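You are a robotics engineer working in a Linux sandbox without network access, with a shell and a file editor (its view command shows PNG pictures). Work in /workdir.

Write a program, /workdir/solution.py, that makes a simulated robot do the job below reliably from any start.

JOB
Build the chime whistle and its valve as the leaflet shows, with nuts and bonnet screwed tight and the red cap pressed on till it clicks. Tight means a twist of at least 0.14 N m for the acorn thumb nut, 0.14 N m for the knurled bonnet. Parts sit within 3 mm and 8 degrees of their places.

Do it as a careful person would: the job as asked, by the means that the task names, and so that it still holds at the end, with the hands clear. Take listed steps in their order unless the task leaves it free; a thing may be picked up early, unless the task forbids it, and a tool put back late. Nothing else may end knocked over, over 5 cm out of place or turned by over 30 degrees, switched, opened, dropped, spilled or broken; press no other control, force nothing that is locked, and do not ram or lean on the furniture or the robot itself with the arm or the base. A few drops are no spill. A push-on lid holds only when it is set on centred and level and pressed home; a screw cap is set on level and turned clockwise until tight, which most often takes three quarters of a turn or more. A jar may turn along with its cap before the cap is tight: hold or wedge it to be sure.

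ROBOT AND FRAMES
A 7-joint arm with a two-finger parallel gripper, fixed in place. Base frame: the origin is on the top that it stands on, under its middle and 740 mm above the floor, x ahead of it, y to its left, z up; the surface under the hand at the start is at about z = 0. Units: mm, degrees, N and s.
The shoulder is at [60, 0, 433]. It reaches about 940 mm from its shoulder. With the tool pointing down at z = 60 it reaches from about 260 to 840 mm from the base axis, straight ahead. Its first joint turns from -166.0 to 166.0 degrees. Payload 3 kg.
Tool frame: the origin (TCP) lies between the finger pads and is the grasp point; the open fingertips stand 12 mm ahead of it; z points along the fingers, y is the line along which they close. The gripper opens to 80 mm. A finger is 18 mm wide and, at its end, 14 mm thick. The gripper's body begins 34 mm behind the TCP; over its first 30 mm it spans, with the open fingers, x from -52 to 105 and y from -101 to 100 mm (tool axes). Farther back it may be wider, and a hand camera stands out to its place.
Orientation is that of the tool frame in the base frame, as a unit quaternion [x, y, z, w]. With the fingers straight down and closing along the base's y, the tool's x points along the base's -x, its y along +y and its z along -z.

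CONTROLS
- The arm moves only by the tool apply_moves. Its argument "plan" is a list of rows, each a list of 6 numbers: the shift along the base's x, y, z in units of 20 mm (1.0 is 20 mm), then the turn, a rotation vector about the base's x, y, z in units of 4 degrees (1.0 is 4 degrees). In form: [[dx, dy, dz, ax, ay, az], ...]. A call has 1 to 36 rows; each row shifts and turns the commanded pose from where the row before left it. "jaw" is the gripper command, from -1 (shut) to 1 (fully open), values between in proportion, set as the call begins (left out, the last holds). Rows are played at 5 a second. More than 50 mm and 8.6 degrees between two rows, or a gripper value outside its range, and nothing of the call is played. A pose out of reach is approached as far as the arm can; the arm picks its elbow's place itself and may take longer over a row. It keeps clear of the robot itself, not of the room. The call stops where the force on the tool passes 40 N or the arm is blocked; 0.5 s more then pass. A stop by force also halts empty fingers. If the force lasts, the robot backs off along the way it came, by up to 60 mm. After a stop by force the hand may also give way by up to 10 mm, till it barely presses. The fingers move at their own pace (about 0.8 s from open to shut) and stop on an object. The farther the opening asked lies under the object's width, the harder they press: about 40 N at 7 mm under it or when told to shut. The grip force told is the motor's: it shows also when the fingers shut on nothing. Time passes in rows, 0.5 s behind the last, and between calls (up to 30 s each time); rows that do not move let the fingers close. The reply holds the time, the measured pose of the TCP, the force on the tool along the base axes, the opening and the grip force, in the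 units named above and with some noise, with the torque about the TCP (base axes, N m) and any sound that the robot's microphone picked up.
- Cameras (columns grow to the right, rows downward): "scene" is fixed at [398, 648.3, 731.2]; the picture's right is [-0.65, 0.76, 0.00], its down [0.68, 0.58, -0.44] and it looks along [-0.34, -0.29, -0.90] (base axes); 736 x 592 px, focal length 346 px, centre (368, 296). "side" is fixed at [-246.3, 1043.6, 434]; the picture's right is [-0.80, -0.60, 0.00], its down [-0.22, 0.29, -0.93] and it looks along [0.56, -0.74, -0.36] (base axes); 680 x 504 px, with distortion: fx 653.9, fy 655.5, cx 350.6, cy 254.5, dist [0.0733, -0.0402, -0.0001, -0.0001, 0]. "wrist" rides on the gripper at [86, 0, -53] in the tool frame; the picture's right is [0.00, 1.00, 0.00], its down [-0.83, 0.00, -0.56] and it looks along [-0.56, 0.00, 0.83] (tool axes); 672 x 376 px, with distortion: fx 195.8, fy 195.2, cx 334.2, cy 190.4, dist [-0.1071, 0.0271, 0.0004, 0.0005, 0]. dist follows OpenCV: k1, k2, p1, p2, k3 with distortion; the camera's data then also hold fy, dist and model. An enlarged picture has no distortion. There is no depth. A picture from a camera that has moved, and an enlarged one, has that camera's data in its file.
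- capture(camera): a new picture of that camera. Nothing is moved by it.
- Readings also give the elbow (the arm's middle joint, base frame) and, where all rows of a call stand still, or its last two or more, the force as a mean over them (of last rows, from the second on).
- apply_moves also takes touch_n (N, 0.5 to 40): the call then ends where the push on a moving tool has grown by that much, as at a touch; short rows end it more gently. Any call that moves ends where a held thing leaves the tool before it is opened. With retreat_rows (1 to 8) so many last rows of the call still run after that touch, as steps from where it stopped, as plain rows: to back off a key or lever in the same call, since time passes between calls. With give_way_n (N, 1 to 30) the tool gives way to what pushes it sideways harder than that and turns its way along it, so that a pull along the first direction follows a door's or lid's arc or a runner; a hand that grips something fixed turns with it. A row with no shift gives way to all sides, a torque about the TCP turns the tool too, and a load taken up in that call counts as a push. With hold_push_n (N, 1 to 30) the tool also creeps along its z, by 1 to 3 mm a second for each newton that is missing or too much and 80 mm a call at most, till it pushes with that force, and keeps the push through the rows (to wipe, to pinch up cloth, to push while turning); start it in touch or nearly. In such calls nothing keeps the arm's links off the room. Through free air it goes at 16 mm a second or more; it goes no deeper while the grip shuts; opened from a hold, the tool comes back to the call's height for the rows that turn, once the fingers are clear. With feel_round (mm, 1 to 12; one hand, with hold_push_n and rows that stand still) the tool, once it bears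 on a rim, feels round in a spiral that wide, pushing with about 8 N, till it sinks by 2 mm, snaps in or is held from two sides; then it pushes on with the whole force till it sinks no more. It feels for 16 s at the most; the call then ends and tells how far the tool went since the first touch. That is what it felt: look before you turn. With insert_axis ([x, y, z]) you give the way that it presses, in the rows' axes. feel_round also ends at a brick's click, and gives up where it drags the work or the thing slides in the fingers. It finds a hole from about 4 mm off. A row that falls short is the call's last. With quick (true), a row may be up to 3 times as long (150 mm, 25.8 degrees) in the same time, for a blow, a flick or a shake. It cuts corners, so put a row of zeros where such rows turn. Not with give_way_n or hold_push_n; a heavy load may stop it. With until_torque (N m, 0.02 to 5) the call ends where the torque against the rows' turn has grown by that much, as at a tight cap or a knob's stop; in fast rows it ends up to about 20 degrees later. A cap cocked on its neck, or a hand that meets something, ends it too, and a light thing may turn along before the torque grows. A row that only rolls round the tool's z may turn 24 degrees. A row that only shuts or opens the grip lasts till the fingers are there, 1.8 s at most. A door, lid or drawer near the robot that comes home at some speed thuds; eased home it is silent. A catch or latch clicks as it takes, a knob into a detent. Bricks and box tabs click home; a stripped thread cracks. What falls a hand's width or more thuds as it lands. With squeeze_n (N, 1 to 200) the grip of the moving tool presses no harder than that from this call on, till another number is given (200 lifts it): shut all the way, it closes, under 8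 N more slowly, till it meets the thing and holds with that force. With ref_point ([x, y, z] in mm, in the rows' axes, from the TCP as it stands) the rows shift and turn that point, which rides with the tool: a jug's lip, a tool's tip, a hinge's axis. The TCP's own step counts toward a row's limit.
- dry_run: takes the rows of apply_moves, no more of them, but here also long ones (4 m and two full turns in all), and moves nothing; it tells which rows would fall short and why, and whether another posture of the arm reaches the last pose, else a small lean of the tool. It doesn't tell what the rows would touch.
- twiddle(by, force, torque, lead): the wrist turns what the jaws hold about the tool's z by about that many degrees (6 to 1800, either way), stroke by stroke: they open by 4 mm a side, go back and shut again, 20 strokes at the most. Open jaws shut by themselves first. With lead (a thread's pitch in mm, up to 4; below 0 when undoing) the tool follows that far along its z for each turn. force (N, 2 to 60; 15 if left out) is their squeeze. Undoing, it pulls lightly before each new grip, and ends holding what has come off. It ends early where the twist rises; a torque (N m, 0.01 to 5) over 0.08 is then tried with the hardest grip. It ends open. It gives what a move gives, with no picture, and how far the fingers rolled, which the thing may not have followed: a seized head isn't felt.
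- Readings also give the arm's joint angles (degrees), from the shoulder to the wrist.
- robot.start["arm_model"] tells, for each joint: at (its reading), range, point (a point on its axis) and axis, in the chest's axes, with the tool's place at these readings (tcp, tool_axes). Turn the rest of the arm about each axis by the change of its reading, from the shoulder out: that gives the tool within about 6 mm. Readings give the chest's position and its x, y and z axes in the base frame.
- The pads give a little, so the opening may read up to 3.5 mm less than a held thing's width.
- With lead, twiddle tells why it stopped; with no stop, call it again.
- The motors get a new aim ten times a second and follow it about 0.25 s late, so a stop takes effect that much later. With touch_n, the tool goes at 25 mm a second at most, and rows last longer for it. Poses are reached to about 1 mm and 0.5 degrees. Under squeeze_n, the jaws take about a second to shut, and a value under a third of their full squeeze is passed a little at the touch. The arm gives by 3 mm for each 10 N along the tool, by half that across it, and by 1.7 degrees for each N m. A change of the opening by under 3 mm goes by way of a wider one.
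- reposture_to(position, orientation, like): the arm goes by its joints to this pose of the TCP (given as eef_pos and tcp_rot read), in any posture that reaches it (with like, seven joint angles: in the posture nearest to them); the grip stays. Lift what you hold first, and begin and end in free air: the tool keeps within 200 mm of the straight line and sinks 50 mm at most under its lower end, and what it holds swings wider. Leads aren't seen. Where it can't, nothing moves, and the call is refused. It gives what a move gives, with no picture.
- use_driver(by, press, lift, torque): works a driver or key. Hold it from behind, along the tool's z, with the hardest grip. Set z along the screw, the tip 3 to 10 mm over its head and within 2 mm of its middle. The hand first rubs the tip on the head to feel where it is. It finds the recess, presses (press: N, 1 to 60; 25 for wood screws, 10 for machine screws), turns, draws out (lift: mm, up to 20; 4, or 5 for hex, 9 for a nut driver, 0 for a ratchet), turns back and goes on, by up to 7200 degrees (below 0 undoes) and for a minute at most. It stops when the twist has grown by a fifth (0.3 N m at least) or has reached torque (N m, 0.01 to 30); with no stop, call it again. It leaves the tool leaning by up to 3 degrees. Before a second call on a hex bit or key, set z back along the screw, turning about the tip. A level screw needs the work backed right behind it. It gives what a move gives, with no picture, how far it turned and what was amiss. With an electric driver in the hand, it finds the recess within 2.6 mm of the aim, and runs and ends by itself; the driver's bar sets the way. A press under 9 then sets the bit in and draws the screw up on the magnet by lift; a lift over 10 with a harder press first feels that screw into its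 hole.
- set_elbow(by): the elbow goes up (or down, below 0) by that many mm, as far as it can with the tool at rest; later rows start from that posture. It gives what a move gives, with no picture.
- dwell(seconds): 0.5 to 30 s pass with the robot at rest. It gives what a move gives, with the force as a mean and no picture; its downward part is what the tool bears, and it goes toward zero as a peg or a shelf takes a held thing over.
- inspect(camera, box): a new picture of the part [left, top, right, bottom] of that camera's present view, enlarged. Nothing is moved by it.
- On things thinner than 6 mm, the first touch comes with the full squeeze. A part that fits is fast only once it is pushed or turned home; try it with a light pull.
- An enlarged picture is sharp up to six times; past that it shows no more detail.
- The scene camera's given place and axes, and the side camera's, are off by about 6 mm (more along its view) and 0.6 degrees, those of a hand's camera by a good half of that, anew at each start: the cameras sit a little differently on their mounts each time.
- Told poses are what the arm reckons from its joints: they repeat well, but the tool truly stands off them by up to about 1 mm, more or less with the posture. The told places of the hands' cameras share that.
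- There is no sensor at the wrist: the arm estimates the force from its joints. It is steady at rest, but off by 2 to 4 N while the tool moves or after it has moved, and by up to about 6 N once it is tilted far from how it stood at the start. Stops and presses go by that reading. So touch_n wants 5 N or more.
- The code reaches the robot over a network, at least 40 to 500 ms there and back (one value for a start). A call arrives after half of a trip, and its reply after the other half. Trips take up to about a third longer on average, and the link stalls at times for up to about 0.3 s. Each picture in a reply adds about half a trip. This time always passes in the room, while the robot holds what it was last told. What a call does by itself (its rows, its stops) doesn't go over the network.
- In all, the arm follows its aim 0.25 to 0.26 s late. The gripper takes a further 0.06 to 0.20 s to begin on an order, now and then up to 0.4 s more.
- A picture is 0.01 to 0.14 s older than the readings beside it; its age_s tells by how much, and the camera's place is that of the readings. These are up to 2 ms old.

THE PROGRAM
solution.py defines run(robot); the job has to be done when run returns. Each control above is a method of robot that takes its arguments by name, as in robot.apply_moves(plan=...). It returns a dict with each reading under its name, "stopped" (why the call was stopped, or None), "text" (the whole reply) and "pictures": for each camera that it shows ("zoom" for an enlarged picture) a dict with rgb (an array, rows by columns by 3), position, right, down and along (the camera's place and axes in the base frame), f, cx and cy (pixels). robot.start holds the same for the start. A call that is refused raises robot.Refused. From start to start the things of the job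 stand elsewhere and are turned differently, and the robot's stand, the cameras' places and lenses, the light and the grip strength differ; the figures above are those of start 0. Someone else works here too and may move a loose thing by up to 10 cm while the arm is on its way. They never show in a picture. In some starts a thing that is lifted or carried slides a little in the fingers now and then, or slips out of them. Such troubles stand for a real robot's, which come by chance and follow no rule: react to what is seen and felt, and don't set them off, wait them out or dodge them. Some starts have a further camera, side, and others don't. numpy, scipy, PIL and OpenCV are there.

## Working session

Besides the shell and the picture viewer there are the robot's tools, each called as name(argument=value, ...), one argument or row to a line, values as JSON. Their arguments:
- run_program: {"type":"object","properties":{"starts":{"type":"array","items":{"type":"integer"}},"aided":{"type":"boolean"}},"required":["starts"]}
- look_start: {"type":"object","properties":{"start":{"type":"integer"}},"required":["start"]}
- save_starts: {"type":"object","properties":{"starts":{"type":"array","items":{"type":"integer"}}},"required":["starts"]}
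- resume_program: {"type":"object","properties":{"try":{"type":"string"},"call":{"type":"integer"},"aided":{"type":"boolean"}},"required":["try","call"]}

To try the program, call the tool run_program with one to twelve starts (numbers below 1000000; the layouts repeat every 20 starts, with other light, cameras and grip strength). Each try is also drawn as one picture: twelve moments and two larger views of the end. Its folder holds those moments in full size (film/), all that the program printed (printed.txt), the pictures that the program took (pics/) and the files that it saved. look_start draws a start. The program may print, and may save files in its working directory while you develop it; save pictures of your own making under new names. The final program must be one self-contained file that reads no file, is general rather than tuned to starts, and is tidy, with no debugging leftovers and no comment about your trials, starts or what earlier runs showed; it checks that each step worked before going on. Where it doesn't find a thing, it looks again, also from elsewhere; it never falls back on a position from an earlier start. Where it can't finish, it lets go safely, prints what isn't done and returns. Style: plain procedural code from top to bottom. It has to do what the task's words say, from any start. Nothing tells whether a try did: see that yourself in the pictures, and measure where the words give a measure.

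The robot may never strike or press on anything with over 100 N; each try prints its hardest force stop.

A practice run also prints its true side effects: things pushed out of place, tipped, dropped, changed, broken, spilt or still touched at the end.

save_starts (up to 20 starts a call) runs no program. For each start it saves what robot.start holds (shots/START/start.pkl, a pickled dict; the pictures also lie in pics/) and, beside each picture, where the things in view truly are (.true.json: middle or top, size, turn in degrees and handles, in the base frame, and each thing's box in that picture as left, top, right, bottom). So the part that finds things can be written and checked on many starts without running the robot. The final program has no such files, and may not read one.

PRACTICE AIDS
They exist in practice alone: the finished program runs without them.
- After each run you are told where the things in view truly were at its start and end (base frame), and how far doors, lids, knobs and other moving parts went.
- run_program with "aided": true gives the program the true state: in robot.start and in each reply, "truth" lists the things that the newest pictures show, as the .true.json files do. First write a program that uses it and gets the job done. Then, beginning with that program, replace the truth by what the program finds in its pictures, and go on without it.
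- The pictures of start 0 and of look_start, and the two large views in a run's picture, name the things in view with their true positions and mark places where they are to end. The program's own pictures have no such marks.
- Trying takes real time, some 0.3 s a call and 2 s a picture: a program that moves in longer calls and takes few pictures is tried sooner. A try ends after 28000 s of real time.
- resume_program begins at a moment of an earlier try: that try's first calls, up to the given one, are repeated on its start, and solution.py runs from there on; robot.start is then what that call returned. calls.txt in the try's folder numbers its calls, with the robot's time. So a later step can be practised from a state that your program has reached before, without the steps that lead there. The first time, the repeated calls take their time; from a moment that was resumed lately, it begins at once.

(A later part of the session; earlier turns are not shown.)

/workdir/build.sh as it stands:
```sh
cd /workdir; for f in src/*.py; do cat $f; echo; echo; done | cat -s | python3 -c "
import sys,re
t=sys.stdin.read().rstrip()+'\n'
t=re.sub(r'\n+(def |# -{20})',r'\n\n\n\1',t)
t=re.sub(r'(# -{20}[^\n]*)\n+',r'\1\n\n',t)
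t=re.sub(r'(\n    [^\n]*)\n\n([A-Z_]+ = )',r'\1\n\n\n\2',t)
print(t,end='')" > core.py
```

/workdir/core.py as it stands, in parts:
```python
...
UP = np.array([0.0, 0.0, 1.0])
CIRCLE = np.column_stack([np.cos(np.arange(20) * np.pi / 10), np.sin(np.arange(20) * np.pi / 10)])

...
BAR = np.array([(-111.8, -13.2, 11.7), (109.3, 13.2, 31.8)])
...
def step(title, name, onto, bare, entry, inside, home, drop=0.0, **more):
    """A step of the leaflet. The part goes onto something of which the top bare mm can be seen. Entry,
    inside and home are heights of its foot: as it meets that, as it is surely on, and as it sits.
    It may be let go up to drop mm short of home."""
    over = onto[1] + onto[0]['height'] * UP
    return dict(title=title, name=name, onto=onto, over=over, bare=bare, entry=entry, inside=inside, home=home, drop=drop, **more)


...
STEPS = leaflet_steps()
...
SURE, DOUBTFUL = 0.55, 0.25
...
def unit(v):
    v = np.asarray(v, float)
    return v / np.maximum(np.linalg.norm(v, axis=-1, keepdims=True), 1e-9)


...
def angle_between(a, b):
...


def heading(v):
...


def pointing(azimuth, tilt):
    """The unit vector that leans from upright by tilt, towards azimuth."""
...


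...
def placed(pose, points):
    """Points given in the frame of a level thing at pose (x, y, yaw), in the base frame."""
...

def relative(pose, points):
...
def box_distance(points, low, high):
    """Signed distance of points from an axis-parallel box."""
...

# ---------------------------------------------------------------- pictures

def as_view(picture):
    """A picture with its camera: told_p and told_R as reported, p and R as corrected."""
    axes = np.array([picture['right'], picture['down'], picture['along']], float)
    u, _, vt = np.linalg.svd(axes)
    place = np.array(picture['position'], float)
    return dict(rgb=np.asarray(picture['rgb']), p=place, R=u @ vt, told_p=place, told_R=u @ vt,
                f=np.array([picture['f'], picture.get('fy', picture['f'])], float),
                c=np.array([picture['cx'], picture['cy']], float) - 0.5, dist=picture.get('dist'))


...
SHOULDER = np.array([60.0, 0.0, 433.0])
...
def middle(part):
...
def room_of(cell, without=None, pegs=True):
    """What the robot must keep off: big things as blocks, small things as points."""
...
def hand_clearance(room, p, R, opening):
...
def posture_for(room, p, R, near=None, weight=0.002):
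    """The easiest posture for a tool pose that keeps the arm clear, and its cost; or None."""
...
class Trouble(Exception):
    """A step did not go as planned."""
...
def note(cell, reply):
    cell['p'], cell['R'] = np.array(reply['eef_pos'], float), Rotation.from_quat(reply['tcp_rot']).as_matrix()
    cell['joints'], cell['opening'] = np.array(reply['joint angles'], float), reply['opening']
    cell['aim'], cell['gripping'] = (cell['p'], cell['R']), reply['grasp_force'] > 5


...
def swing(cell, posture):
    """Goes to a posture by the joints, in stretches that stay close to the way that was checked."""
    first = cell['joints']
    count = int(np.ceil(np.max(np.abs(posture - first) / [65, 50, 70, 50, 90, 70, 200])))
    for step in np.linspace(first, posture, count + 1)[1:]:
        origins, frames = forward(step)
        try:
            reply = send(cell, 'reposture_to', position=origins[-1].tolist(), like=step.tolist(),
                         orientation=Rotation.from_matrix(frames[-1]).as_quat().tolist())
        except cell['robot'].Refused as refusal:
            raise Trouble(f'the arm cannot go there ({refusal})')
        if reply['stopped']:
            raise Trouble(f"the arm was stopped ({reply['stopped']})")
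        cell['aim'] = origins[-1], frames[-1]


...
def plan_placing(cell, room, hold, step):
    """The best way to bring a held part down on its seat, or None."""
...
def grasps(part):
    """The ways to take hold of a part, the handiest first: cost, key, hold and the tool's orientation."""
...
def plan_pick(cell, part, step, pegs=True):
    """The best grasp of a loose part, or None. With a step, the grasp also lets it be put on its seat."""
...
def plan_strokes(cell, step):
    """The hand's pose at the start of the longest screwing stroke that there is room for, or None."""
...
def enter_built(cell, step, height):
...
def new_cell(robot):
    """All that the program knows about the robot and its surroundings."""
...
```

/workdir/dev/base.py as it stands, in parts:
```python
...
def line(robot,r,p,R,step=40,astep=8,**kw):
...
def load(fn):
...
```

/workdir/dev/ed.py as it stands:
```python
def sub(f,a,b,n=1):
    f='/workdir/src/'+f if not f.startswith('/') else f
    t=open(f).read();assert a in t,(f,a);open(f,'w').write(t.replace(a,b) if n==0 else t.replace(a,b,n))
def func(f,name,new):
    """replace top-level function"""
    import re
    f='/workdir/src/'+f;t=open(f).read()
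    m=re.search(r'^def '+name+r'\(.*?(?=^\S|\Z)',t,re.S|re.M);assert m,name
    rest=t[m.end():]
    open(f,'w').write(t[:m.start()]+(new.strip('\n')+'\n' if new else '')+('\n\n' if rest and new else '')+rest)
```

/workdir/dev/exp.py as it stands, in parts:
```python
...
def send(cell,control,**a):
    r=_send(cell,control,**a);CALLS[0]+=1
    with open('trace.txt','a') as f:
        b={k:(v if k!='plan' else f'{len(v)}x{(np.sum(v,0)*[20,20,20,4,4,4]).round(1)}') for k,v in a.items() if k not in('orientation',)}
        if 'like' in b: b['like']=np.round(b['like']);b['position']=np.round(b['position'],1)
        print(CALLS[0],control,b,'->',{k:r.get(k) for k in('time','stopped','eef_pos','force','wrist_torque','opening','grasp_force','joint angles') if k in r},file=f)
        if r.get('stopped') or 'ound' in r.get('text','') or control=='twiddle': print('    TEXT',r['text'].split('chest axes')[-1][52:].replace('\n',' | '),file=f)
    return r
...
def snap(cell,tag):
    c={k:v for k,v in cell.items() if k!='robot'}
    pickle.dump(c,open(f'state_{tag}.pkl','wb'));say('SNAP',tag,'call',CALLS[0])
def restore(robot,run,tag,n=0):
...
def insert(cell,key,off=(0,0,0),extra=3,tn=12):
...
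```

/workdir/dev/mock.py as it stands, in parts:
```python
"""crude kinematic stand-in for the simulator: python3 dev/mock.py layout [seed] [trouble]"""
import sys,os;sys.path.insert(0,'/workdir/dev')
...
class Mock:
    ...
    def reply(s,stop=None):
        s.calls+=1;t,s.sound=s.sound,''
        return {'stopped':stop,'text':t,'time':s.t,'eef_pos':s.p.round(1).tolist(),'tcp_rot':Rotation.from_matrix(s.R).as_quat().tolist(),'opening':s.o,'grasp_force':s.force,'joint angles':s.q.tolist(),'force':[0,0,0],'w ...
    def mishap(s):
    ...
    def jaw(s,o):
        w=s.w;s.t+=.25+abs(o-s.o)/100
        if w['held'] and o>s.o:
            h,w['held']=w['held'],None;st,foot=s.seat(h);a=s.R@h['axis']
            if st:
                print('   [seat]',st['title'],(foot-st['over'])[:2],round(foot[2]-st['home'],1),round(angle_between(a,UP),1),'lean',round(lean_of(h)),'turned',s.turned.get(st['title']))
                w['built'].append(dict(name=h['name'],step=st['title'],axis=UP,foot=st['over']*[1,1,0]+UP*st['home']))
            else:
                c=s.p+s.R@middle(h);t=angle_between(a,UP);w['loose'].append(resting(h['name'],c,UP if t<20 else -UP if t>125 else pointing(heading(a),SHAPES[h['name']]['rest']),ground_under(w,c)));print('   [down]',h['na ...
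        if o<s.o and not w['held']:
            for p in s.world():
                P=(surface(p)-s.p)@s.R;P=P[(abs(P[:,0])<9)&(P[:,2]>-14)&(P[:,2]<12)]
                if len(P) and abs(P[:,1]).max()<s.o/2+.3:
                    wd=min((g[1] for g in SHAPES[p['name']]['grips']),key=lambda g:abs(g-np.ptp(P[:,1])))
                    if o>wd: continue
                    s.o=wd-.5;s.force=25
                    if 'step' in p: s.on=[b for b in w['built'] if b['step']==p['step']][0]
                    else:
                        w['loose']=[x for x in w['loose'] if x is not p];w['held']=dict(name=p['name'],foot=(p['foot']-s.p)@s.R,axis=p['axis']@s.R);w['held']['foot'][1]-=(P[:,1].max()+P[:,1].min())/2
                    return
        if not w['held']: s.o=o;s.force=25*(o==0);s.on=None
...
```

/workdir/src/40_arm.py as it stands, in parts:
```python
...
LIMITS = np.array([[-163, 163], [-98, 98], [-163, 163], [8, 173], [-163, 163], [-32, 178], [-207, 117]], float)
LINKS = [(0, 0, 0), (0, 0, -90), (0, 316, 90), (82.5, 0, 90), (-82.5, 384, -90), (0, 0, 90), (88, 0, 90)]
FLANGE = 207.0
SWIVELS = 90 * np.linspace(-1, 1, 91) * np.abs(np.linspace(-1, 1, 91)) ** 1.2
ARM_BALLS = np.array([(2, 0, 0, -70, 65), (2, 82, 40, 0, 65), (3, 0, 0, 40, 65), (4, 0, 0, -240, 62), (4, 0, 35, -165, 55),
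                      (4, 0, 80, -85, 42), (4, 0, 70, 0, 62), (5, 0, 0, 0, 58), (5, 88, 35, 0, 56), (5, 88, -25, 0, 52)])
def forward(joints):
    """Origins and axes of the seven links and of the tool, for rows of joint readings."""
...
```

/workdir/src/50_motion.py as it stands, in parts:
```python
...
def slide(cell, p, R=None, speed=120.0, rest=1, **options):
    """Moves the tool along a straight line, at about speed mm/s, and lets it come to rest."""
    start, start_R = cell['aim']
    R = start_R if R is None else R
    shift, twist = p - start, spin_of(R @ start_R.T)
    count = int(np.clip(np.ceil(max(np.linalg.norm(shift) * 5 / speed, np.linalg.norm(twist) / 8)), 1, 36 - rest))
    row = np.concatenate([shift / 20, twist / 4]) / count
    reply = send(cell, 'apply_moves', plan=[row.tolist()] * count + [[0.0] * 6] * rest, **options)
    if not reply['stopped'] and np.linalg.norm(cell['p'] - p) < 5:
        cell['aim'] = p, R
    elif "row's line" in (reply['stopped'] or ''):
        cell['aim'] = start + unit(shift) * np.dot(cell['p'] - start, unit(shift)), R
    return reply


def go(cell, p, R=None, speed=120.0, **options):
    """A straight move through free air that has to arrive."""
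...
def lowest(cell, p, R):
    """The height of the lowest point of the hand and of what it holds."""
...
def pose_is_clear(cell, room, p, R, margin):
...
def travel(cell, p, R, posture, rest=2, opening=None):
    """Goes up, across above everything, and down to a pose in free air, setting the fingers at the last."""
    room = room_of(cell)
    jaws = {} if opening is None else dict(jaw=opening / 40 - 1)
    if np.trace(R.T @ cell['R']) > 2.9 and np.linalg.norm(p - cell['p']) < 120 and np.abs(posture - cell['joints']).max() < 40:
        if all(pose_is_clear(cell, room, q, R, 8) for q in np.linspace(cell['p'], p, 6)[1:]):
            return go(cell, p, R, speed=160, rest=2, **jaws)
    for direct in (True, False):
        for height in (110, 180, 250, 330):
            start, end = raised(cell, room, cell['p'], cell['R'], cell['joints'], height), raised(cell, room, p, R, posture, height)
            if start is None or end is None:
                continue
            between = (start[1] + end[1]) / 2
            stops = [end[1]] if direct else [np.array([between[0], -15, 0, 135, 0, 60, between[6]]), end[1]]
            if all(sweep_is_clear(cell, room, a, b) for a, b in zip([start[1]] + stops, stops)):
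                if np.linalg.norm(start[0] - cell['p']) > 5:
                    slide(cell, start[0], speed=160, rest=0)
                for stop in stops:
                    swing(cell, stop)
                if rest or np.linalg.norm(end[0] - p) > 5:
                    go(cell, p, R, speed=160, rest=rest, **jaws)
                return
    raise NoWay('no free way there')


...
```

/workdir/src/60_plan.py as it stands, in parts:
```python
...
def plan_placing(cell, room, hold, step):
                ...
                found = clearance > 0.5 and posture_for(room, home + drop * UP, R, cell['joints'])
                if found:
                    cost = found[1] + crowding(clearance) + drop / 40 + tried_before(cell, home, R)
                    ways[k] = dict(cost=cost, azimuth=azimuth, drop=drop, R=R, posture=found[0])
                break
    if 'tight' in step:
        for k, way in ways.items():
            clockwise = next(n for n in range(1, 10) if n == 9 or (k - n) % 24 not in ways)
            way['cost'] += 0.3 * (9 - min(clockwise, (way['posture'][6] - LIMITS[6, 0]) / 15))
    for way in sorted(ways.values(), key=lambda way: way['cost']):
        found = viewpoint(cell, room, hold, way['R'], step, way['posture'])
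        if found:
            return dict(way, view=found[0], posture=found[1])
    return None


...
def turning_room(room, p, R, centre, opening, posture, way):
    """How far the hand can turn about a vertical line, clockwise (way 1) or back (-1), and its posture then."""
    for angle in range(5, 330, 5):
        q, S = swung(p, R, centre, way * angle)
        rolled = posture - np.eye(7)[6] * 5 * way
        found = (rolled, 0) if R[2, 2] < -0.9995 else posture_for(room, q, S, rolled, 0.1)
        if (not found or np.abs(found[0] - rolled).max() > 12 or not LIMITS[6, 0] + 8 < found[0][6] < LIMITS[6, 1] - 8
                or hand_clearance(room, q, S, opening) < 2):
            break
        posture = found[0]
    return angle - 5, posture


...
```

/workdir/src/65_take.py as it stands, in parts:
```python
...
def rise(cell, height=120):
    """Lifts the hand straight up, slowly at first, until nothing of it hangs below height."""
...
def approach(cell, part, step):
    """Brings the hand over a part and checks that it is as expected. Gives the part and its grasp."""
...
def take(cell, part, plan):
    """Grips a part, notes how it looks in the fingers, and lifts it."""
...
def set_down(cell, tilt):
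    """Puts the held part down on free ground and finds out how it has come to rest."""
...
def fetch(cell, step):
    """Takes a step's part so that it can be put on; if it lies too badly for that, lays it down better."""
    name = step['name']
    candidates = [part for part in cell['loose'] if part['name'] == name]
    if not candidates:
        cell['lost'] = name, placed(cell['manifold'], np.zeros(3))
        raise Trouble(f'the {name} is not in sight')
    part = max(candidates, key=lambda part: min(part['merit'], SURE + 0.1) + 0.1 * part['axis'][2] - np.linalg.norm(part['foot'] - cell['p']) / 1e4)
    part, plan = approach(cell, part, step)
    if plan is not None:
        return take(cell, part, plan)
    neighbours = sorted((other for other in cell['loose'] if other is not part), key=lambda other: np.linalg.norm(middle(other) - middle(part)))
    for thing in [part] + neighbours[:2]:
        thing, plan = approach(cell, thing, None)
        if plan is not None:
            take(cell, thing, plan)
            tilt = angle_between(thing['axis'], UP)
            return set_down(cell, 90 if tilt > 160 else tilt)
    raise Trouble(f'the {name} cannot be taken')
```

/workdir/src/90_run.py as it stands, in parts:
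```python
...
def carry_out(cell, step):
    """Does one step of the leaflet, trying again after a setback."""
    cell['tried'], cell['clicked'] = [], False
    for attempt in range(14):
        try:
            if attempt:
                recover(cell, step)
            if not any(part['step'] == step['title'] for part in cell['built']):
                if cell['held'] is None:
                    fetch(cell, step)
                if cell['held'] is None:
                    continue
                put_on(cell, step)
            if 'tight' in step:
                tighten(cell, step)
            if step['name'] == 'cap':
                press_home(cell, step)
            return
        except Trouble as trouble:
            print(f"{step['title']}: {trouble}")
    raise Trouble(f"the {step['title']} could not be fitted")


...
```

```bash
cd /workdir && python3 - <<'E'
import sys;sys.path.insert(0,'dev')
from ed import *
sub('60_plan.py',"rolled = posture - np.eye(7)[6] * 5 * way","rolled = posture + np.eye(7)[6] * 5 * way")
sub('60_plan.py',"(way['posture'][6] - LIMITS[6, 0]) / 15","(LIMITS[6, 1] - way['posture'][6]) / 15")
sub('50_motion.py',"""    for direct in (True, False):
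        for height in (110, 180, 250, 330):
""","""    for shares in ((), (0.5,), (0.1, 0.9), (0, 1)):
        for height in (110, 180, 250, 330):
""")
sub('50_motion.py',"""            between = (start[1] + end[1]) / 2
            stops = [end[1]] if direct else [np.array([between[0], -15, 0, 135, 0, 60, between[6]]), end[1]]
""","""            stops = [TUCKED + (start[1] + share * (end[1] - start[1])) * [1, 0, 0, 0, 0, 0, 1] for share in shares] + [end[1]]
""")
sub('40_arm.py',"FLANGE = 207.0\n","FLANGE = 207.0\nTUCKED = np.array([0, -25, 0, 145, 0, 60, 0.0])\n")
sub('80_screw.py',"""        cell['aim'] = p, R
    rise(cell, 180)""","""        go(cell, p, R, rest=0) if np.linalg.norm(cell['p'] - p) > 1.5 or np.trace(R.T @ cell['R']) < 2.998 else cell.update(aim=(p, R))
    rise(cell, 180)""")
sub('65_take.py',"""    part = max(candidates, key=lambda part: min(part['merit'], SURE + 0.1) + 0.1 * part['axis'][2] - np.linalg.norm(part['foot'] - cell['p']) / 1e4)
    part, plan = approach(cell, part, step)
    if plan is not None:
        return take(cell, part, plan)
""","""    candidates.sort(key=lambda part: min(part['merit'], SURE + 0.1) + 0.1 * part['axis'][2] - np.linalg.norm(part['foot'] - cell['p']) / 1e4)
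    for part in [other for other in candidates[::-1] if other['merit'] > SURE] or candidates[-1:]:
        part, plan = approach(cell, part, step)
        if plan is not None:
            return take(cell, part, plan)
""")
t=open('dev/mock.py').read()
t=t.replace("w['held']['foot'][1]-=(P[:,1].max()+P[:,1].min())/2","h=w['held'];c=h['foot']-h['axis']*np.dot(h['foot'],h['axis']);a=unit(h['axis']*[1,0,1]);h['foot']=c*[1,0,1]+a*np.dot(h['foot'],h['axis']);h['axis']=a")
open('dev/mock.py','w').write(t)
E
sh build.sh; python3 -c "
import sys;sys.path.insert(0,'dev')
from dv import *
P,F=forward(TUCKED);print(P[-1],F[-1][:,2])"
(timeout 300 python3 dev/mock.py 1 > /tmp/o1.txt 2>&1 &  timeout 300 python3 dev/mock.py 11 > /tmp/o11.txt 2>&1; wait); cut -c1-250 /tmp/o1.txt | tail -n +18| head -50; cut -c1-250 /tmp/o11.txt | head -50
```

```text
[463.03  -0.   426.71] [-0. -0. -1.]
  304s cpu  42 p80 large bell: done
   [seat] nut on the small bell [-0.01 -0.46] -1.8 0.0 lean 0 turned 134.99999999999997
  413s cpu  60 p88 nut on the small bell: done
   [seat] nut on the middle bell [0.39 0.29] -1.8 0.0 lean 0 turned 200.0
  515s cpu  78 p96 nut on the middle bell: done
   [seat] small chamber [ 0.04 -0.05] 34.0 0.0 lean 0 turned None
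  116s cpu  21 p38 small chamber: done
   [seat] middle chamber [-0.02 -0.04] 46.0 0.0 lean 0 turned None
  141s cpu  25 p44 middle chamber: done
   [seat] large chamber [-0.49  0.26] 2.1 5.2 lean 45 turned None
  183s cpu  41 p52 large chamber: done
   [seat] small spindle [-0.13  0.03] -0.0 0.0 lean 0 turned None
  209s cpu  43 p58 small spindle: done
   [seat] middle spindle [ 0.3  -0.21] -0.0 0.0 lean 0 turned None
  241s cpu  44 p64 middle spindle: done
   [seat] large spindle [ 0.01 -0.88] 4.1 0.2 lean -72 turned None
  296s cpu  54 p70 large spindle: done
   [noway] [ 337. -101.  255.] [ -52.    7.   -0.  154.   54.   83. -164.] [744.  10.  84.] [   1.   58.   -0.   79.   -3.   53. -191.] [(True, True), (True, True), (True, True), (True, True)]
   [noway] [ 337. -101.  255.] [ -52.    7.   -0.  154.   54.   83. -164.] [744.  10.  84.] [   1.   58.   -0.   79.   -3.   53. -191.] [(True, True), (True, True), (True, True), (True, True)]
   [noway] [ 337. -101.  255.] [ -52.    7.   -0.  154.   54.   83. -164.] [744.  10.  84.] [   1.   58.   -0.   79.   -3.   53. -191.] [(True, True), (True, True), (True, True), (True, True)]
   [noway] [ 337. -101.  255.] [ -52.    7.   -0.  154.   54.   83. -164.] [744.  10.  84.] [   1.   58.   -0.   79.   -3.   53. -191.] [(True, True), (True, True), (True, True), (True, True)]
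  296s cpu  85 p70 small bell: the small bell could not be approached
   [noway] [ 337. -101.  280.] [ -53.    2.   -0.  155.   53.   85. -161.] [744.  10.  84.] [   1.   58.   -0.   79.   -3.   53. -191.] [(True, True), (True, True), (True, True), (True, True)]
   [noway] [ 337. -101.  280.] [ -53.    2.   -0.  155.   53.   85. -161.] [744.  10.  84.] [   1.   58.   -0.   79.   -3.   53. -191.] [(True, True), (True, True), (True, True), (True, True)]
   [noway] [ 337. -101.  280.] [ -53.    2.   -0.  155.   53.   85. -161.] [744.  10.  84.] [   1.   58.   -0.   79.   -3.   53. -191.] [(True, True), (True, True), (True, True), (True, True)]
   [noway] [ 337. -101.  280.] [ -53.    2.   -0.  155.   53.   85. -161.] [744.  10.  84.] [   1.   58.   -0.   79.   -3.   53. -191.] [(True, True), (True, True), (True, True), (True, True)]
  298s cpu 114 p70 small bell: the small bell could not be approached
   [noway] [ 337. -101.  280.] [ -53.    2.   -0.  155.   53.   85. -161.] [744.  10.  84.] [   1.   58.   -0.   79.   -3.   53. -191.] [(True, True), (True, True), (True, True), (True, True)]
   [noway] [ 337. -101.  280.] [ -53.    2.   -0.  155.   53.   85. -161.] [744.  10.  84.] [   1.   58.   -0.   79.   -3.   53. -191.] [(True, True), (True, True), (True, True), (True, True)]
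   [noway] [ 337. -101.  280.] [ -53.    2.   -0.  155.   53.   85. -161.] [744.  10.  84.] [   1.   58.   -0.   79.   -3.   53. -191.] [(True, True), (True, True), (True, True), (True, True)]
   [noway] [ 337. -101.  280.] [ -53.    2.   -0.  155.   53.   85. -161.] [744.  10.  84.] [   1.   58.   -0.   79.   -3.   53. -191.] [(True, True), (True, True), (True, True), (True, True)]
  298s cpu 144 p70 small bell: the small bell could not be approached
   [noway] [ 337. -101.  280.] [ -53.    2.   -0.  155.   53.   85. -161.] [744.  10.  84.] [   1.   58.   -0.   79.   -3.   53. -191.] [(True, True), (True, True), (True, True), (True, True)]
   [noway] [ 337. -101.  280.] [ -53.    2.   -0.  155.   53.   85. -161.] [744.  10.  84.] [   1.   58.   -0.   79.   -3.   53. -191.] [(True, True), (True, True), (True, True), (True, True)]
   [noway] [ 337. -101.  280.] [ -53.    2.   -0.  155.   53.   85. -161.] [744.  10.  84.] [   1.   58.   -0.   79.   -3.   53. -191.] [(True, True), (True, True), (True, True), (True, True)]
   [noway] [ 337. -101.  280.] [ -53.    2.   -0.  155.   53.   85. -161.] [744.  10.  84.] [   1.   58.   -0.   79.   -3.   53. -191.] [(True, True), (True, True), (True, True), (True, True)]
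  298s cpu 178 p70 small bell: the small bell could not be approached
   [noway] [ 337. -101.  280.] [ -53.    2.   -0.  155.   53.   85. -161.] [744.  10.  84.] [   1.   58.   -0.   79.   -3.   53. -191.] [(True, True), (True, True), (True, True), (True, True)]
   [noway] [ 337. -101.  280.] [ -53.    2.   -0.  155.   53.   85. -161.] [744.  10.  84.] [   1.   58.   -0.   79.   -3.   53. -191.] [(True, True), (True, True), (True, True), (True, True)]
   [noway] [ 337. -101.  280.] [ -53.    2.   -0.  155.   53.   85. -161.] [744.  10.  84.] [   1.   58.   -0.   79.   -3.   53. -191.] [(True, True), (True, True), (True, True), (True, True)]
   [noway] [ 337. -101.  280.] [ -53.    2.   -0.  155.   53.   85. -161.] [744.  10.  84.] [   1.   58.   -0.   79.   -3.   53. -191.] [(True, True), (True, True), (True, True), (True, True)]
  298s cpu 216 p70 small bell: the small bell could not be approached
   [noway] [ 337. -101.  280.] [ -53.    2.   -0.  155.   53.   85. -161.] [744.  10.  84.] [   1.   58.   -0.   79.   -3.   53. -191.] [(True, True), (True, True), (True, True), (True, True)]
   [noway] [ 337. -101.  280.] [ -53.    2.   -0.  155.   53.   85. -161.] [744.  10.  84.] [   1.   58.   -0.   79.   -3.   53. -191.] [(True, True), (True, True), (True, True), (True, True)]
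   [noway] [ 337. -101.  280.] [ -53.    2.   -0.  155.   53.   85. -161.] [744.  10.  84.] [   1.   58.   -0.   79.   -3.   53. -191.] [(True, True), (True, True), (True, True), (True, True)]
   [noway] [ 337. -101.  280.] [ -53.    2.   -0.  155.   53.   85. -161.] [744.  10.  84.] [   1.   58.   -0.   79.   -3.   53. -191.] [(True, True), (True, True), (True, True), (True, True)]
  298s cpu 246 p70 small bell: the small bell could not be approached
   [noway] [ 337. -101.  280.] [ -53.    2.   -0.  155.   53.   85. -161.] [744.  10.  84.] [   1.   58.   -0.   79.   -3.   53. -191.] [(True, True), (True, True), (True, True), (True, True)]
   [noway] [ 337. -101.  280.] [ -53.    2.   -0.  155.   53.   85. -161.] [744.  10.  84.] [   1.   58.   -0.   79.   -3.   53. -191.] [(True, True), (True, True), (True, True), (True, True)]
   [noway] [ 337. -101.  280.] [ -53.    2.   -0.  155.   53.   85. -161.] [744.  10.  84.] [   1.   58.   -0.   79.   -3.   53. -191.] [(True, True), (True, True), (True, True), (True, True)]
   [noway] [ 337. -101.  280.] [ -53.    2.   -0.  155.   53.   85. -161.] [744.  10.  84.] [   1.   58.   -0.   79.   -3.   53. -191.] [(True, True), (True, True), (True, True), (True, True)]
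  298s cpu 274 p70 small bell: the small bell could not be approached
```

```bash
cd /workdir && python3 - <<'E'
import sys;sys.path.insert(0,'dev')
from ed import *
func('50_motion.py','raised','''
def raised(cell, room, p, R, posture, height):
    """A pose in the open from which nothing of the hand hangs below height, reached from p on a free line."""
    rise = height - lowest(cell, p, R)
    if rise < 10 and pose_is_clear(cell, room, p, R, 16):
        return p, posture
    inward = heading(SHOULDER - p)
    for slant, side in [(0, 0)] + [(slant, side) for slant in (20, 42) for side in (0, 180, 70, -70)]:
        top = p + max(rise, 40) * pointing(inward + side, slant) / np.cos(np.radians(slant))
        found = pose_is_clear(cell, room, top, R, 16) and posture_for(room, top, R, posture, 0.03)
        if found and found[1] < 12 and all(pose_is_clear(cell, room, q, R, 0) for q in np.linspace(p, top, 6)[1:]):
            return top, found[0]
    return None
''')
E
sh build.sh; cat > dev/mm.sh <<'E'
# mm.sh timeout "args" "args" ...
T=$1; shift; cd /workdir
printf '%s\n' "$@" | xargs -P2 -I{} sh -c "OMP_NUM_THREADS=1 OPENBLAS_NUM_THREADS=1 timeout $T python3 dev/mock.py {} > '/tmp/o_{}.txt' 2>&1"
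for a in "$@"; do echo "== $a"; grep -v ': done' "/tmp/o_$a.txt" | awk '!/\[seat\]/ || /lean -?[1-9]/' | cut -c1-210 | uniq | head -${N:-14}; tail -1 "/tmp/o_$a.txt" | cut -c1-200; done
E
sh dev/mm.sh 500 1 11
```

```text
== 1
   [seat] large bell [ 0.06 -0.1 ] -0.0 0.0 lean 10 turned None
  517s cpu  93 p96 nut on the middle bell: done
== 11
   [seat] large chamber [-0.57  0.26] 2.1 5.2 lean 45 turned None
   [seat] large spindle [ 0.13 -0.9 ] 4.1 0.2 lean -72 turned None
   [seat] small bell [-0.27  0.69] -0.2 0.0 lean 80 turned None
   [seat] middle bell [-0.33  0.27] -0.0 0.0 lean 10 turned None
   [seat] large bell [-0.2  -0.13] -0.1 0.0 lean 64 turned None
   [down] bonnet [ -75.08 -275.05   16.55] 0
   [down] spring [ 199.91 -524.94   15.  ] 0
   [down] cap [325.04 174.96  30.92] 90
   [down] plunger [ 100.02 -450.07   22.  ] 0
   [down] cap [325.1  175.07  10.99] 90
   [down] spring [ 199.91 -525.04   15.  ] 0
   [down] cap [325.07 175.08  10.99] 90
  762s cpu 381 p129 nut on the middle bell: the spring is not where it was
   [down] cap [325.   175.11  10.99] 90
  812s cpu 459 p138 nut on the middle bell: the spring is not where it was
```

```bash
cd /workdir && cat > dev/pl.py <<'E'
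import sys;sys.path.insert(0,'/workdir/dev')
from mock import *
def world(lay,k,seed=0,lying=0):
    m=Mock(lay,seed,0,lying);cell=core.new_cell(m);w=m.w
    cell.update(manifold=w['manifold'].copy(),wall=w['wall'],leaflet=w['leaflet'],boards=list(w['boards']))
    cell['joints']=np.array([0,0,0,150,0,30,0.])
    for st in STEPS[:k]:
        p=[q for q in w['loose'] if q['name']==st['name']][0];w['loose']=[q for q in w['loose'] if q is not p]
        for c in (cell,w): core.enter_built(c,st,st.get('tight',st['home']))
    cell['loose']=[dict(p,merit=.8) for p in w['loose']];return m,cell
if __name__=='__main__':
  for lay in eval(sys.argv[1]):
    out=[]
    for k in eval(sys.argv[2]):
        m,cell=world(lay,k,0,float(sys.argv[3]) if len(sys.argv)>3 else 0);st=STEPS[k];p=[q for q in cell['loose'] if q['name']==st['name']][0]
        t=time.time();pl=plan_pick(cell,p,st);t=time.time()-t
        s=f"{k}:{'L' if p['axis'][2]<.9 else ''}"+(f"{pl['key'][0]}/{pl['cost']:.0f}" if pl else 'NONE')+f'({t:.0f}s)'*(t>2)
        if 'tight' in st:
            t=time.time();ps=plan_strokes(cell,st);s+=f"[{ps and ps['span']} {time.time()-t:.0f}s]"
        out.append(s)
    print(lay,*out,flush=True)
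E
timeout 500 python3 dev/pl.py "[1,11]" "range(9,16)"
```

```text
1 9:0/5(4s)[300 0s] 10:NONE(17s)[300 0s] 11:0/3(2s)[300 0s] 12:-32/7(4s) 13:20/2(3s) 14:20/3(10s)[100 0s] 15:0/3(3s)
11 9:10/8(12s)[300 0s] 10:0/3(2s)[300 0s] 11:NONE(7s)[305 0s] 12:0/3(11s) 13:0/2(3s) 14:20/4(12s)[85 1s] 15:LNONE(3s)
```

```bash
cd /workdir && cat > /tmp/t2.py <<'E'
import sys;sys.path.insert(0,'/workdir/dev')
from pl import *
for lay,k in ((1,10),(11,11)):
    m,cell=world(lay,k);st=STEPS[k];p=[q for q in cell['loose'] if q['name']==st['name']][0]
    print(p['foot'],p['axis'],'man',relative(cell['manifold'],p['foot']),'leaf',relative(cell['leaflet'],p['foot']),'wall',relative(cell['wall'],p['foot']))
    room=room_of(cell,p);r=[]
    for cost,key,hold,R in grasps(p):
        q=p['foot']-R@hold['foot'];c=hand_clearance(room,q,R,hold['width']+8)
        if c>-3: r.append((round(c,1),key[0],key[1][0],key[2],round(heading(R[:,0])),posture_for(room,q,R) is not None))
    print(len(r),sorted(r)[::-1][:14])
    pl=plan_pick(cell,p,None);print(pl and pl['key'])
E
python3 /tmp/t2.py | sed 's/np.float64//g'
```

```text
[ 451. -134.    0.] [0. 0. 1.] man [-17.05  76.68   0.  ] leaf [-43.79  35.58   0.  ] wall [-268.71   43.77    0.  ]
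0 []
None
[ 380. -221.    0.] [0. 0. 1.] man [ 89.74 117.25   0.  ] leaf [-33.52 -85.01   0.  ] wall [-253.29   38.51    0.  ]
6 [((-2.3), -12, 8, 8, 150, True), ((-2.3), -12, 8, 6, 150, True), ((-2.3), -12, 6, 8, 150, True), ((-2.3), -12, 6, 6, 150, True), ((-2.4), 0, 8, 8, 120, True), ((-3.0), -12, 8, 3, 150, True)]
None
```

```bash
cd /workdir && df -h . | tail -1; du -sh runs; d=$(ls -d runs/019_* | head -1); ls $d $d/pics | head -40; head -12 $d/calls.txt | cut -c1-200; grep -A1 -m6 TEXT runs/01[0-7]*/trace.txt | grep TEXT | cut -c1-330 | sort -u -k3,12 | head -12
```

```text
/dev/vda        252G  2.4G   79G   3% /
822M	runs
runs/019_start11:
all.pkl
calls.txt
film
film.png
pics
printed.txt
solution.py
trace.txt

runs/019_start11/pics:
000_scene.json
000_scene.png
000_side.json
000_side.png
000_wrist.json
000_wrist.png
002_wrist.json
002_wrist.png
005_wrist.json
005_wrist.png
007_wrist.json
007_wrist.png
011_zoom.json
011_zoom.png
015_zoom.json
015_zoom.png
020_zoom.json
020_zoom.png
026_zoom.json
026_zoom.png
028_zoom.json
028_zoom.png
029_zoom.json
029_zoom.png
030_zoom.json
030_zoom.png
032_zoom.json
032_zoom.png
033_zoom.json
1 2.5 s reposture_to
2 2.8 s capture
3 5.5 s reposture_to
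4 5.8 s capture
5 8.6 s reposture_to
6 8.8 s capture
7 15.0 s reposture_to
8 16.4 s apply_moves
9 16.7 s inspect
10 20.2 s reposture_to
11 21.5 s apply_moves
12 21.8 s inspect
runs/017_start32/trace.txt:    TEXT 0, 1.0]] | stopped in row 2: the torque grew by the amount asked; the commanded pose is now the measured one
runs/016_start32/trace.txt:    TEXT ] | fingers rolled: 13.0 | strokes: 2 | stopped: the twist at the wrist rose to the torque asked for
runs/016_start32/trace.txt:    TEXT ] | fingers rolled: 18.0 | strokes: 2 | stopped: the twist at the wrist rose to the torque asked for
runs/014_start32/trace.txt:    TEXT ] | fingers rolled: 360.0 | strokes: 4
runs/016_start32/trace.txt:    TEXT ] | fingers rolled: 39.0 | strokes: 2 | stopped: the twist at the wrist rose to the torque asked for
runs/015_start52/trace.txt:    TEXT ] | fingers rolled: 59.0 | strokes: 2 | stopped: the twist at the wrist rose to the torque asked for
runs/014_start32/trace.txt:    TEXT ] | fingers rolled: 60.0 | strokes: 1
runs/015_start52/trace.txt:    TEXT ] | fingers rolled: 60.0 | strokes: 2 | stopped: the twist at the wrist rose to the torque asked for
runs/010_start32/trace.txt:    TEXT ] | fingers rolled: 720.0 | strokes: 5
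runs/010_start32/trace.txt:    TEXT ] | fingers rolled: 720.0 | strokes: 6
runs/016_start32/trace.txt:    TEXT ] | fingers rolled: 90.0 | strokes: 2
runs/013_start52/trace.txt:    TEXT ] | stopped in row 2: the force on the tool changed by as much as was asked; the commanded pose now lies on the row's line, as far along as the tool got
```

```bash
cd /workdir && python3 - <<'E'
import sys;sys.path.insert(0,'dev')
from ed import *
func('65_take.py','fetch','''
def lay_aside(cell, part):
    """Moves a part to free ground; one that stands on its head is laid on its side. Tells whether it could."""
    part, plan = approach(cell, part, None)
    if plan is not None:
        take(cell, part, plan)
        tilt = angle_between(part['axis'], UP)
        set_down(cell, 90 if tilt > 160 else tilt)
    return plan is not None


def hemmed_in(cell, part):
    """Whether a part close to the manifold would be out of the hand's reach by the time that its turn comes."""
    due = max(k for k, step in enumerate(STEPS) if step['name'] == part['name'])
    if len(cell['built']) >= min(due, 9) or part['merit'] <= SURE or box_distance(relative(cell['manifold'], middle(part)), *BAR) > 170:
        return False
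    if 'hemmed in' not in part:
        upright = part['axis'][2] > 0.99
        built = [dict(name=step['name'], axis=UP, foot=step['over'] * [1, 1, 0] + [0, side * upright, step['home']]) for step in STEPS[:due] for side in (-4, 4)]
        loose = [other for other in cell['loose'] if any(step['name'] == other['name'] for step in STEPS[due:])]
        part['hemmed in'] = plan_pick(dict(cell, built=built, loose=loose), part, None if upright else STEPS[due]) is None
    return part['hemmed in']


def fetch(cell, step):
    """Takes a step's part so that it can be put on, or else moves a part that is badly placed."""
    name = step['name']
    for part in cell['loose']:
        if hemmed_in(cell, part) and lay_aside(cell, part):
            return
    candidates = [part for part in cell['loose'] if part['name'] == name]
    if not candidates:
        cell['lost'] = name, placed(cell['manifold'], np.zeros(3))
        raise Trouble(f'the {name} is not in sight')
    candidates.sort(key=lambda part: min(part['merit'], SURE + 0.1) + 0.1 * part['axis'][2] - np.linalg.norm(part['foot'] - cell['p']) / 1e4)
    for part in [other for other in candidates[::-1] if other['merit'] > SURE] or candidates[-1:]:
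        part, plan = approach(cell, part, step)
        if plan is not None:
            return take(cell, part, plan)
    nearby = sorted(cell['loose'], key=lambda other: np.linalg.norm(middle(other) - middle(part)))
    if not any(lay_aside(cell, other) for other in nearby[:4] if np.linalg.norm(middle(other) - middle(part)) < 130):
        raise Trouble(f'the {name} cannot be taken')
''')
sub('90_run.py','range(14)','range(20)')
E
sh build.sh; timeout 500 python3 dev/pl.py "[0,2,3]" "range(16)"
```

```text
0 0:0/2(5s) 1:0/3(7s) 2:0/3(5s) 3:L88/9(4s) 4:0/1 5:0/1 6:-12/4(2s) 7:0/1 8:0/1 9:10/4(3s)[300 0s] 10:-12/6(2s)[300 0s] 11:-12/7(6s)[300 0s] 12:-12/3(11s) 13:LNONE(2s) 14:0/3(8s)[100 0s] 15:NONE(23s)
2 0:0/2(3s) 1:0/3(4s) 2:0/3(6s) 3:0/1 4:0/1 5:0/1 6:LNONE(4s) 7:LNONE(7s) 8:0/1 9:0/7(4s)[300 0s] 10:0/3(3s)[300 0s] 11:10/5(8s)[300 0s] 12:0/1 13:0/1 14:20/2(3s)[100 0s] 15:0/2
3 0:L64/9(2s) 1:0/3(5s) 2:0/3(8s) 3:0/1 4:0/1 5:0/1 6:0/1 7:0/1 8:20/3(3s) 9:10/5(3s)[300 0s] 10:0/3[300 0s] 11:0/3[300 0s] 12:0/2 13:0/1 14:10/4(7s)[20 0s] 15:0/2(5s)
```

```bash
cd /workdir && cat > dev/why.py <<'E'
import sys;sys.path.insert(0,'/workdir/dev')
from pl import *
import collections
for lay,k in eval(sys.argv[1]):
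    m,cell=world(lay,k,0,float(sys.argv[2]) if len(sys.argv)>2 else 0);st=STEPS[k];p=[q for q in cell['loose'] if q['name']==st['name']][0]
    print(lay,st['title'],p['foot'],p['axis'],'man',cell['manifold'],relative(cell['manifold'],p['foot']),'leaf',relative(cell['leaflet'],p['foot']))
    room=room_of(cell,p,False);n=collections.Counter();keys={}
    for cost,key,hold,R in grasps(p):
        q=p['foot']-R@hold['foot'];n['all']+=1
        if hand_clearance(room,q,R,hold['width']+8)<.6: continue
        n['clear']+=1;low=posture_for(room,q,R)
        if not low: continue
        n['reach']+=1;way = unit(UP - R[:, 2]) if R[2, 2] > -0.9 else UP
        high=posture_for(room, q + HOVER * way, R, low[0], 0.03)
        if not high or high[1]>low[1]+5: continue
        n['high']+=1;keys[key]=hold
    print(dict(n),sorted({k[0] for k in keys}))
    vp=core.viewpoint
    for key in list(keys)[::max(1,len(keys)//6)]:
        c=[0]
        def v(*a): c[0]+=1;return vp(*a)
        core.viewpoint=v;r=plan_placing(cell,room,keys[key],st);core.viewpoint=vp;print('  ',key,'ways',c[0],r and round(r['cost'],1))
E
python3 dev/why.py "[(0,13),(2,6),(2,7),(0,15)]"
```

```text
0 plunger [295.22 171.99   8.45] [ 0.4  -0.91 -0.12] man [354. 301. -83.] [120.88 -74.06   8.45] leaf [-156.88 -135.24    8.45]
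{'all': 696} []
2 small bell [754.24  35.27  13.4 ] [0.97 0.25 0.  ] man [411.  48. -42.] [263.6  220.21  13.4 ] leaf [ 48.59 263.75  13.4 ]
{'all': 1152, 'clear': 29, 'reach': 7, 'high': 7} [72, 80, 88]
   (80, (30, 26), 3) ways 3 None
   (80, (30, 26), 6) ways 3 None
   (80, (30, 26), 8) ways 3 None
   (72, (14, 26), 6) ways 3 None
   (72, (14, 26), 8) ways 3 None
   (88, (30, 26), 8) ways 2 None
   (88, (21, 26), 8) ways 2 None
2 middle bell [838.25 131.11  16.4 ] [ 0.85 -0.52  0.  ] man [411.  48. -42.] [261.89 347.65  16.4 ] leaf [ 41.89 391.02  16.4 ]
{'all': 1001, 'clear': 123, 'reach': 44, 'high': 44} [88, 96, 104, 112, 120, 128]
   (104, (14, 32), 0) ways 0 None
   (120, (43, 32), 3) ways 0 None
   (120, (34, 32), 3) ways 0 None
   (96, (34, 32), 8) ways 0 None
   (96, (14, 32), 8) ways 0 None
   (120, (34, 32), 8) ways 0 None
   (128, (14, 32), 8) ways 0 None
0 red cap [428.18 359.15   0.  ] [0. 0. 1.] man [354. 301. -83.] [-48.68  80.72   0.  ] leaf [-26.84  53.97   0.  ]
{'all': 2592} []
```

```bash
cd /workdir && cat > dev/real.py <<'E'
"""traced, recorded runs; Replay plays a record back"""
import sys,os;sys.path.insert(0,'/workdir/dev')
from dv import *
def pack(r):
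    r=dict(r)
    if 'pictures' in r: r['pictures']={k:dict(v,rgb=cv2.imencode('.png',np.asarray(v['rgb']))[1]) for k,v in r['pictures'].items() if k in('wrist','zoom')}
    return r
def unpack(r):
    if 'pictures' in r: r=dict(r,pictures={k:dict(v,rgb=cv2.imdecode(v['rgb'],1)) for k,v in r['pictures'].items()})
    return r
class Rec:
    def __init__(s,robot,n=0):
        s.robot=robot;s.start=robot.start;s.Refused=robot.Refused;s.n=n;s.t=0;s.f=open('rec.pkl','wb');pickle.dump(('start',{},pack(robot.start)),s.f)
    def __getattr__(s,control):
        def call(**a):
            try: r=getattr(s.robot,control)(**a)
            except s.Refused as e: pickle.dump((control,a,str(e)),s.f);s.log('REFUSED',control,e);raise
            s.n+=1;s.t=r.get('time',s.t);pickle.dump((control,a,pack(r) if control in('capture','inspect') else {k:v for k,v in r.items() if k!='pictures'}),s.f);s.f.flush()
            b={k:(round(v,2) if k=='jaw' else v if k!='plan' else f'{len(v)}x{(np.sum(v,0)*[20,20,20,4,4,4]).round(1)}') for k,v in a.items() if k not in('orientation','position','like','camera')}
            s.log(s.n,control[:7],*[f'{k}={v}' for k,v in b.items()],'->',*[f'{k[:3]}={r[k]}' for k in('time','eef_pos','force','wrist_torque','opening','joint angles') if k in r])
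            rest=r.get('text','').split('chest axes')[-1].split('\n')[1:] if 'eef_pos' in r else []
            if rest: s.log('    TEXT',' | '.join(rest)[:300])
            return r
        return call
    def log(s,*a):
        with open('trace.txt','a') as f: print(*a,file=f)
    def say(s,*a): print(f'[{s.n} {s.t:.0f}s]',*a);s.log('##',*a)
class Replay:
    class Refused(Exception): pass
    class End(BaseException): pass
    def __init__(s,run,upto=10**9):
        s.f=open(glob.glob(f'/workdir/runs/{run}*/rec.pkl')[0] if '/' not in run else run,'rb');s.start=unpack(pickle.load(s.f)[2]);s.n=0;s.upto=upto;s.t=0;s.truth=s.start.get('truth')
    def __getattr__(s,control):
        def call(**a):
            if s.n>=s.upto: raise Replay.End
            try: c,b,r=pickle.load(s.f)
            except EOFError: raise Replay.End
            if c!=control: print('DIVERGED',s.n,c,control);raise Replay.End
            if isinstance(r,str): raise s.Refused(r)
            s.n+=1;s.t=r.get('time',s.t);s.truth=r.get('truth',s.truth);return unpack(r)
        return call
    def log(s,*a): pass
    def say(s,*a): print(f'[{s.n} {s.t:.0f}s]',*a)
def records(run):
    f=open(glob.glob(f'/workdir/runs/{run}*/rec.pkl')[0],'rb');out=[]
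    while True:
        try: c,a,r=pickle.load(f)
        except EOFError: return out
        if not isinstance(r,str): out.append((c,a,r))
def snapshot(cell,tag): pickle.dump({k:v for k,v in cell.items() if k not in('robot',)},open(f'state_{tag}.pkl','wb'))
def play(robot,ks=None,budget=1e9,tries=20):
    """core.run on a subset of the steps, with snapshots"""
    co=core.carry_out;t0=time.time();n=[0]
    def pr(*a):
        if ': done' in a[0]: robot.log('##',*a);n[0]=0;return
        robot.say(*a);n[0]+=1
        if n[0]==tries: raise Trouble('dev: too many tries')
    core.print=pr
    def carry(cell,step):
        k=[s['title'] for s in STEPS].index(step['title'])
        if ks is not None and k not in ks: return
        if time.time()-t0>budget: raise Trouble('dev: out of time')
        if isinstance(robot,Rec): snapshot(cell,f'{k}_{robot.n}')
        co(cell,step)
    core.carry_out=carry
    try: core.run(robot)
    except Replay.End: pass
    finally: core.carry_out=co
    robot.say('end, real',round(time.time()-t0),'cpu',round(time.process_time()))
E
cat > solution.py <<'E'
import sys; sys.path.insert(0,'/workdir/dev')
from real import *
def run(robot):
    s=int(os.getcwd().split('start')[-1]);os.system('cp /workdir/core.py .')
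    play(Rec(robot),{21:[0,3,6,9,12,13,14,15],31:[2,5,8,12,13,14,15],20:[0,3,6,9,12,13,14,15],12:[1,4,7,10,12,13,14,15]}[s],3000,6)
E
cp core.py /tmp/core_bg.py; (N=30 nohup sh dev/mm.sh 1200 0 2 3 4 > /tmp/mm1.txt 2>&1 &)
```

```text
(no output)
```

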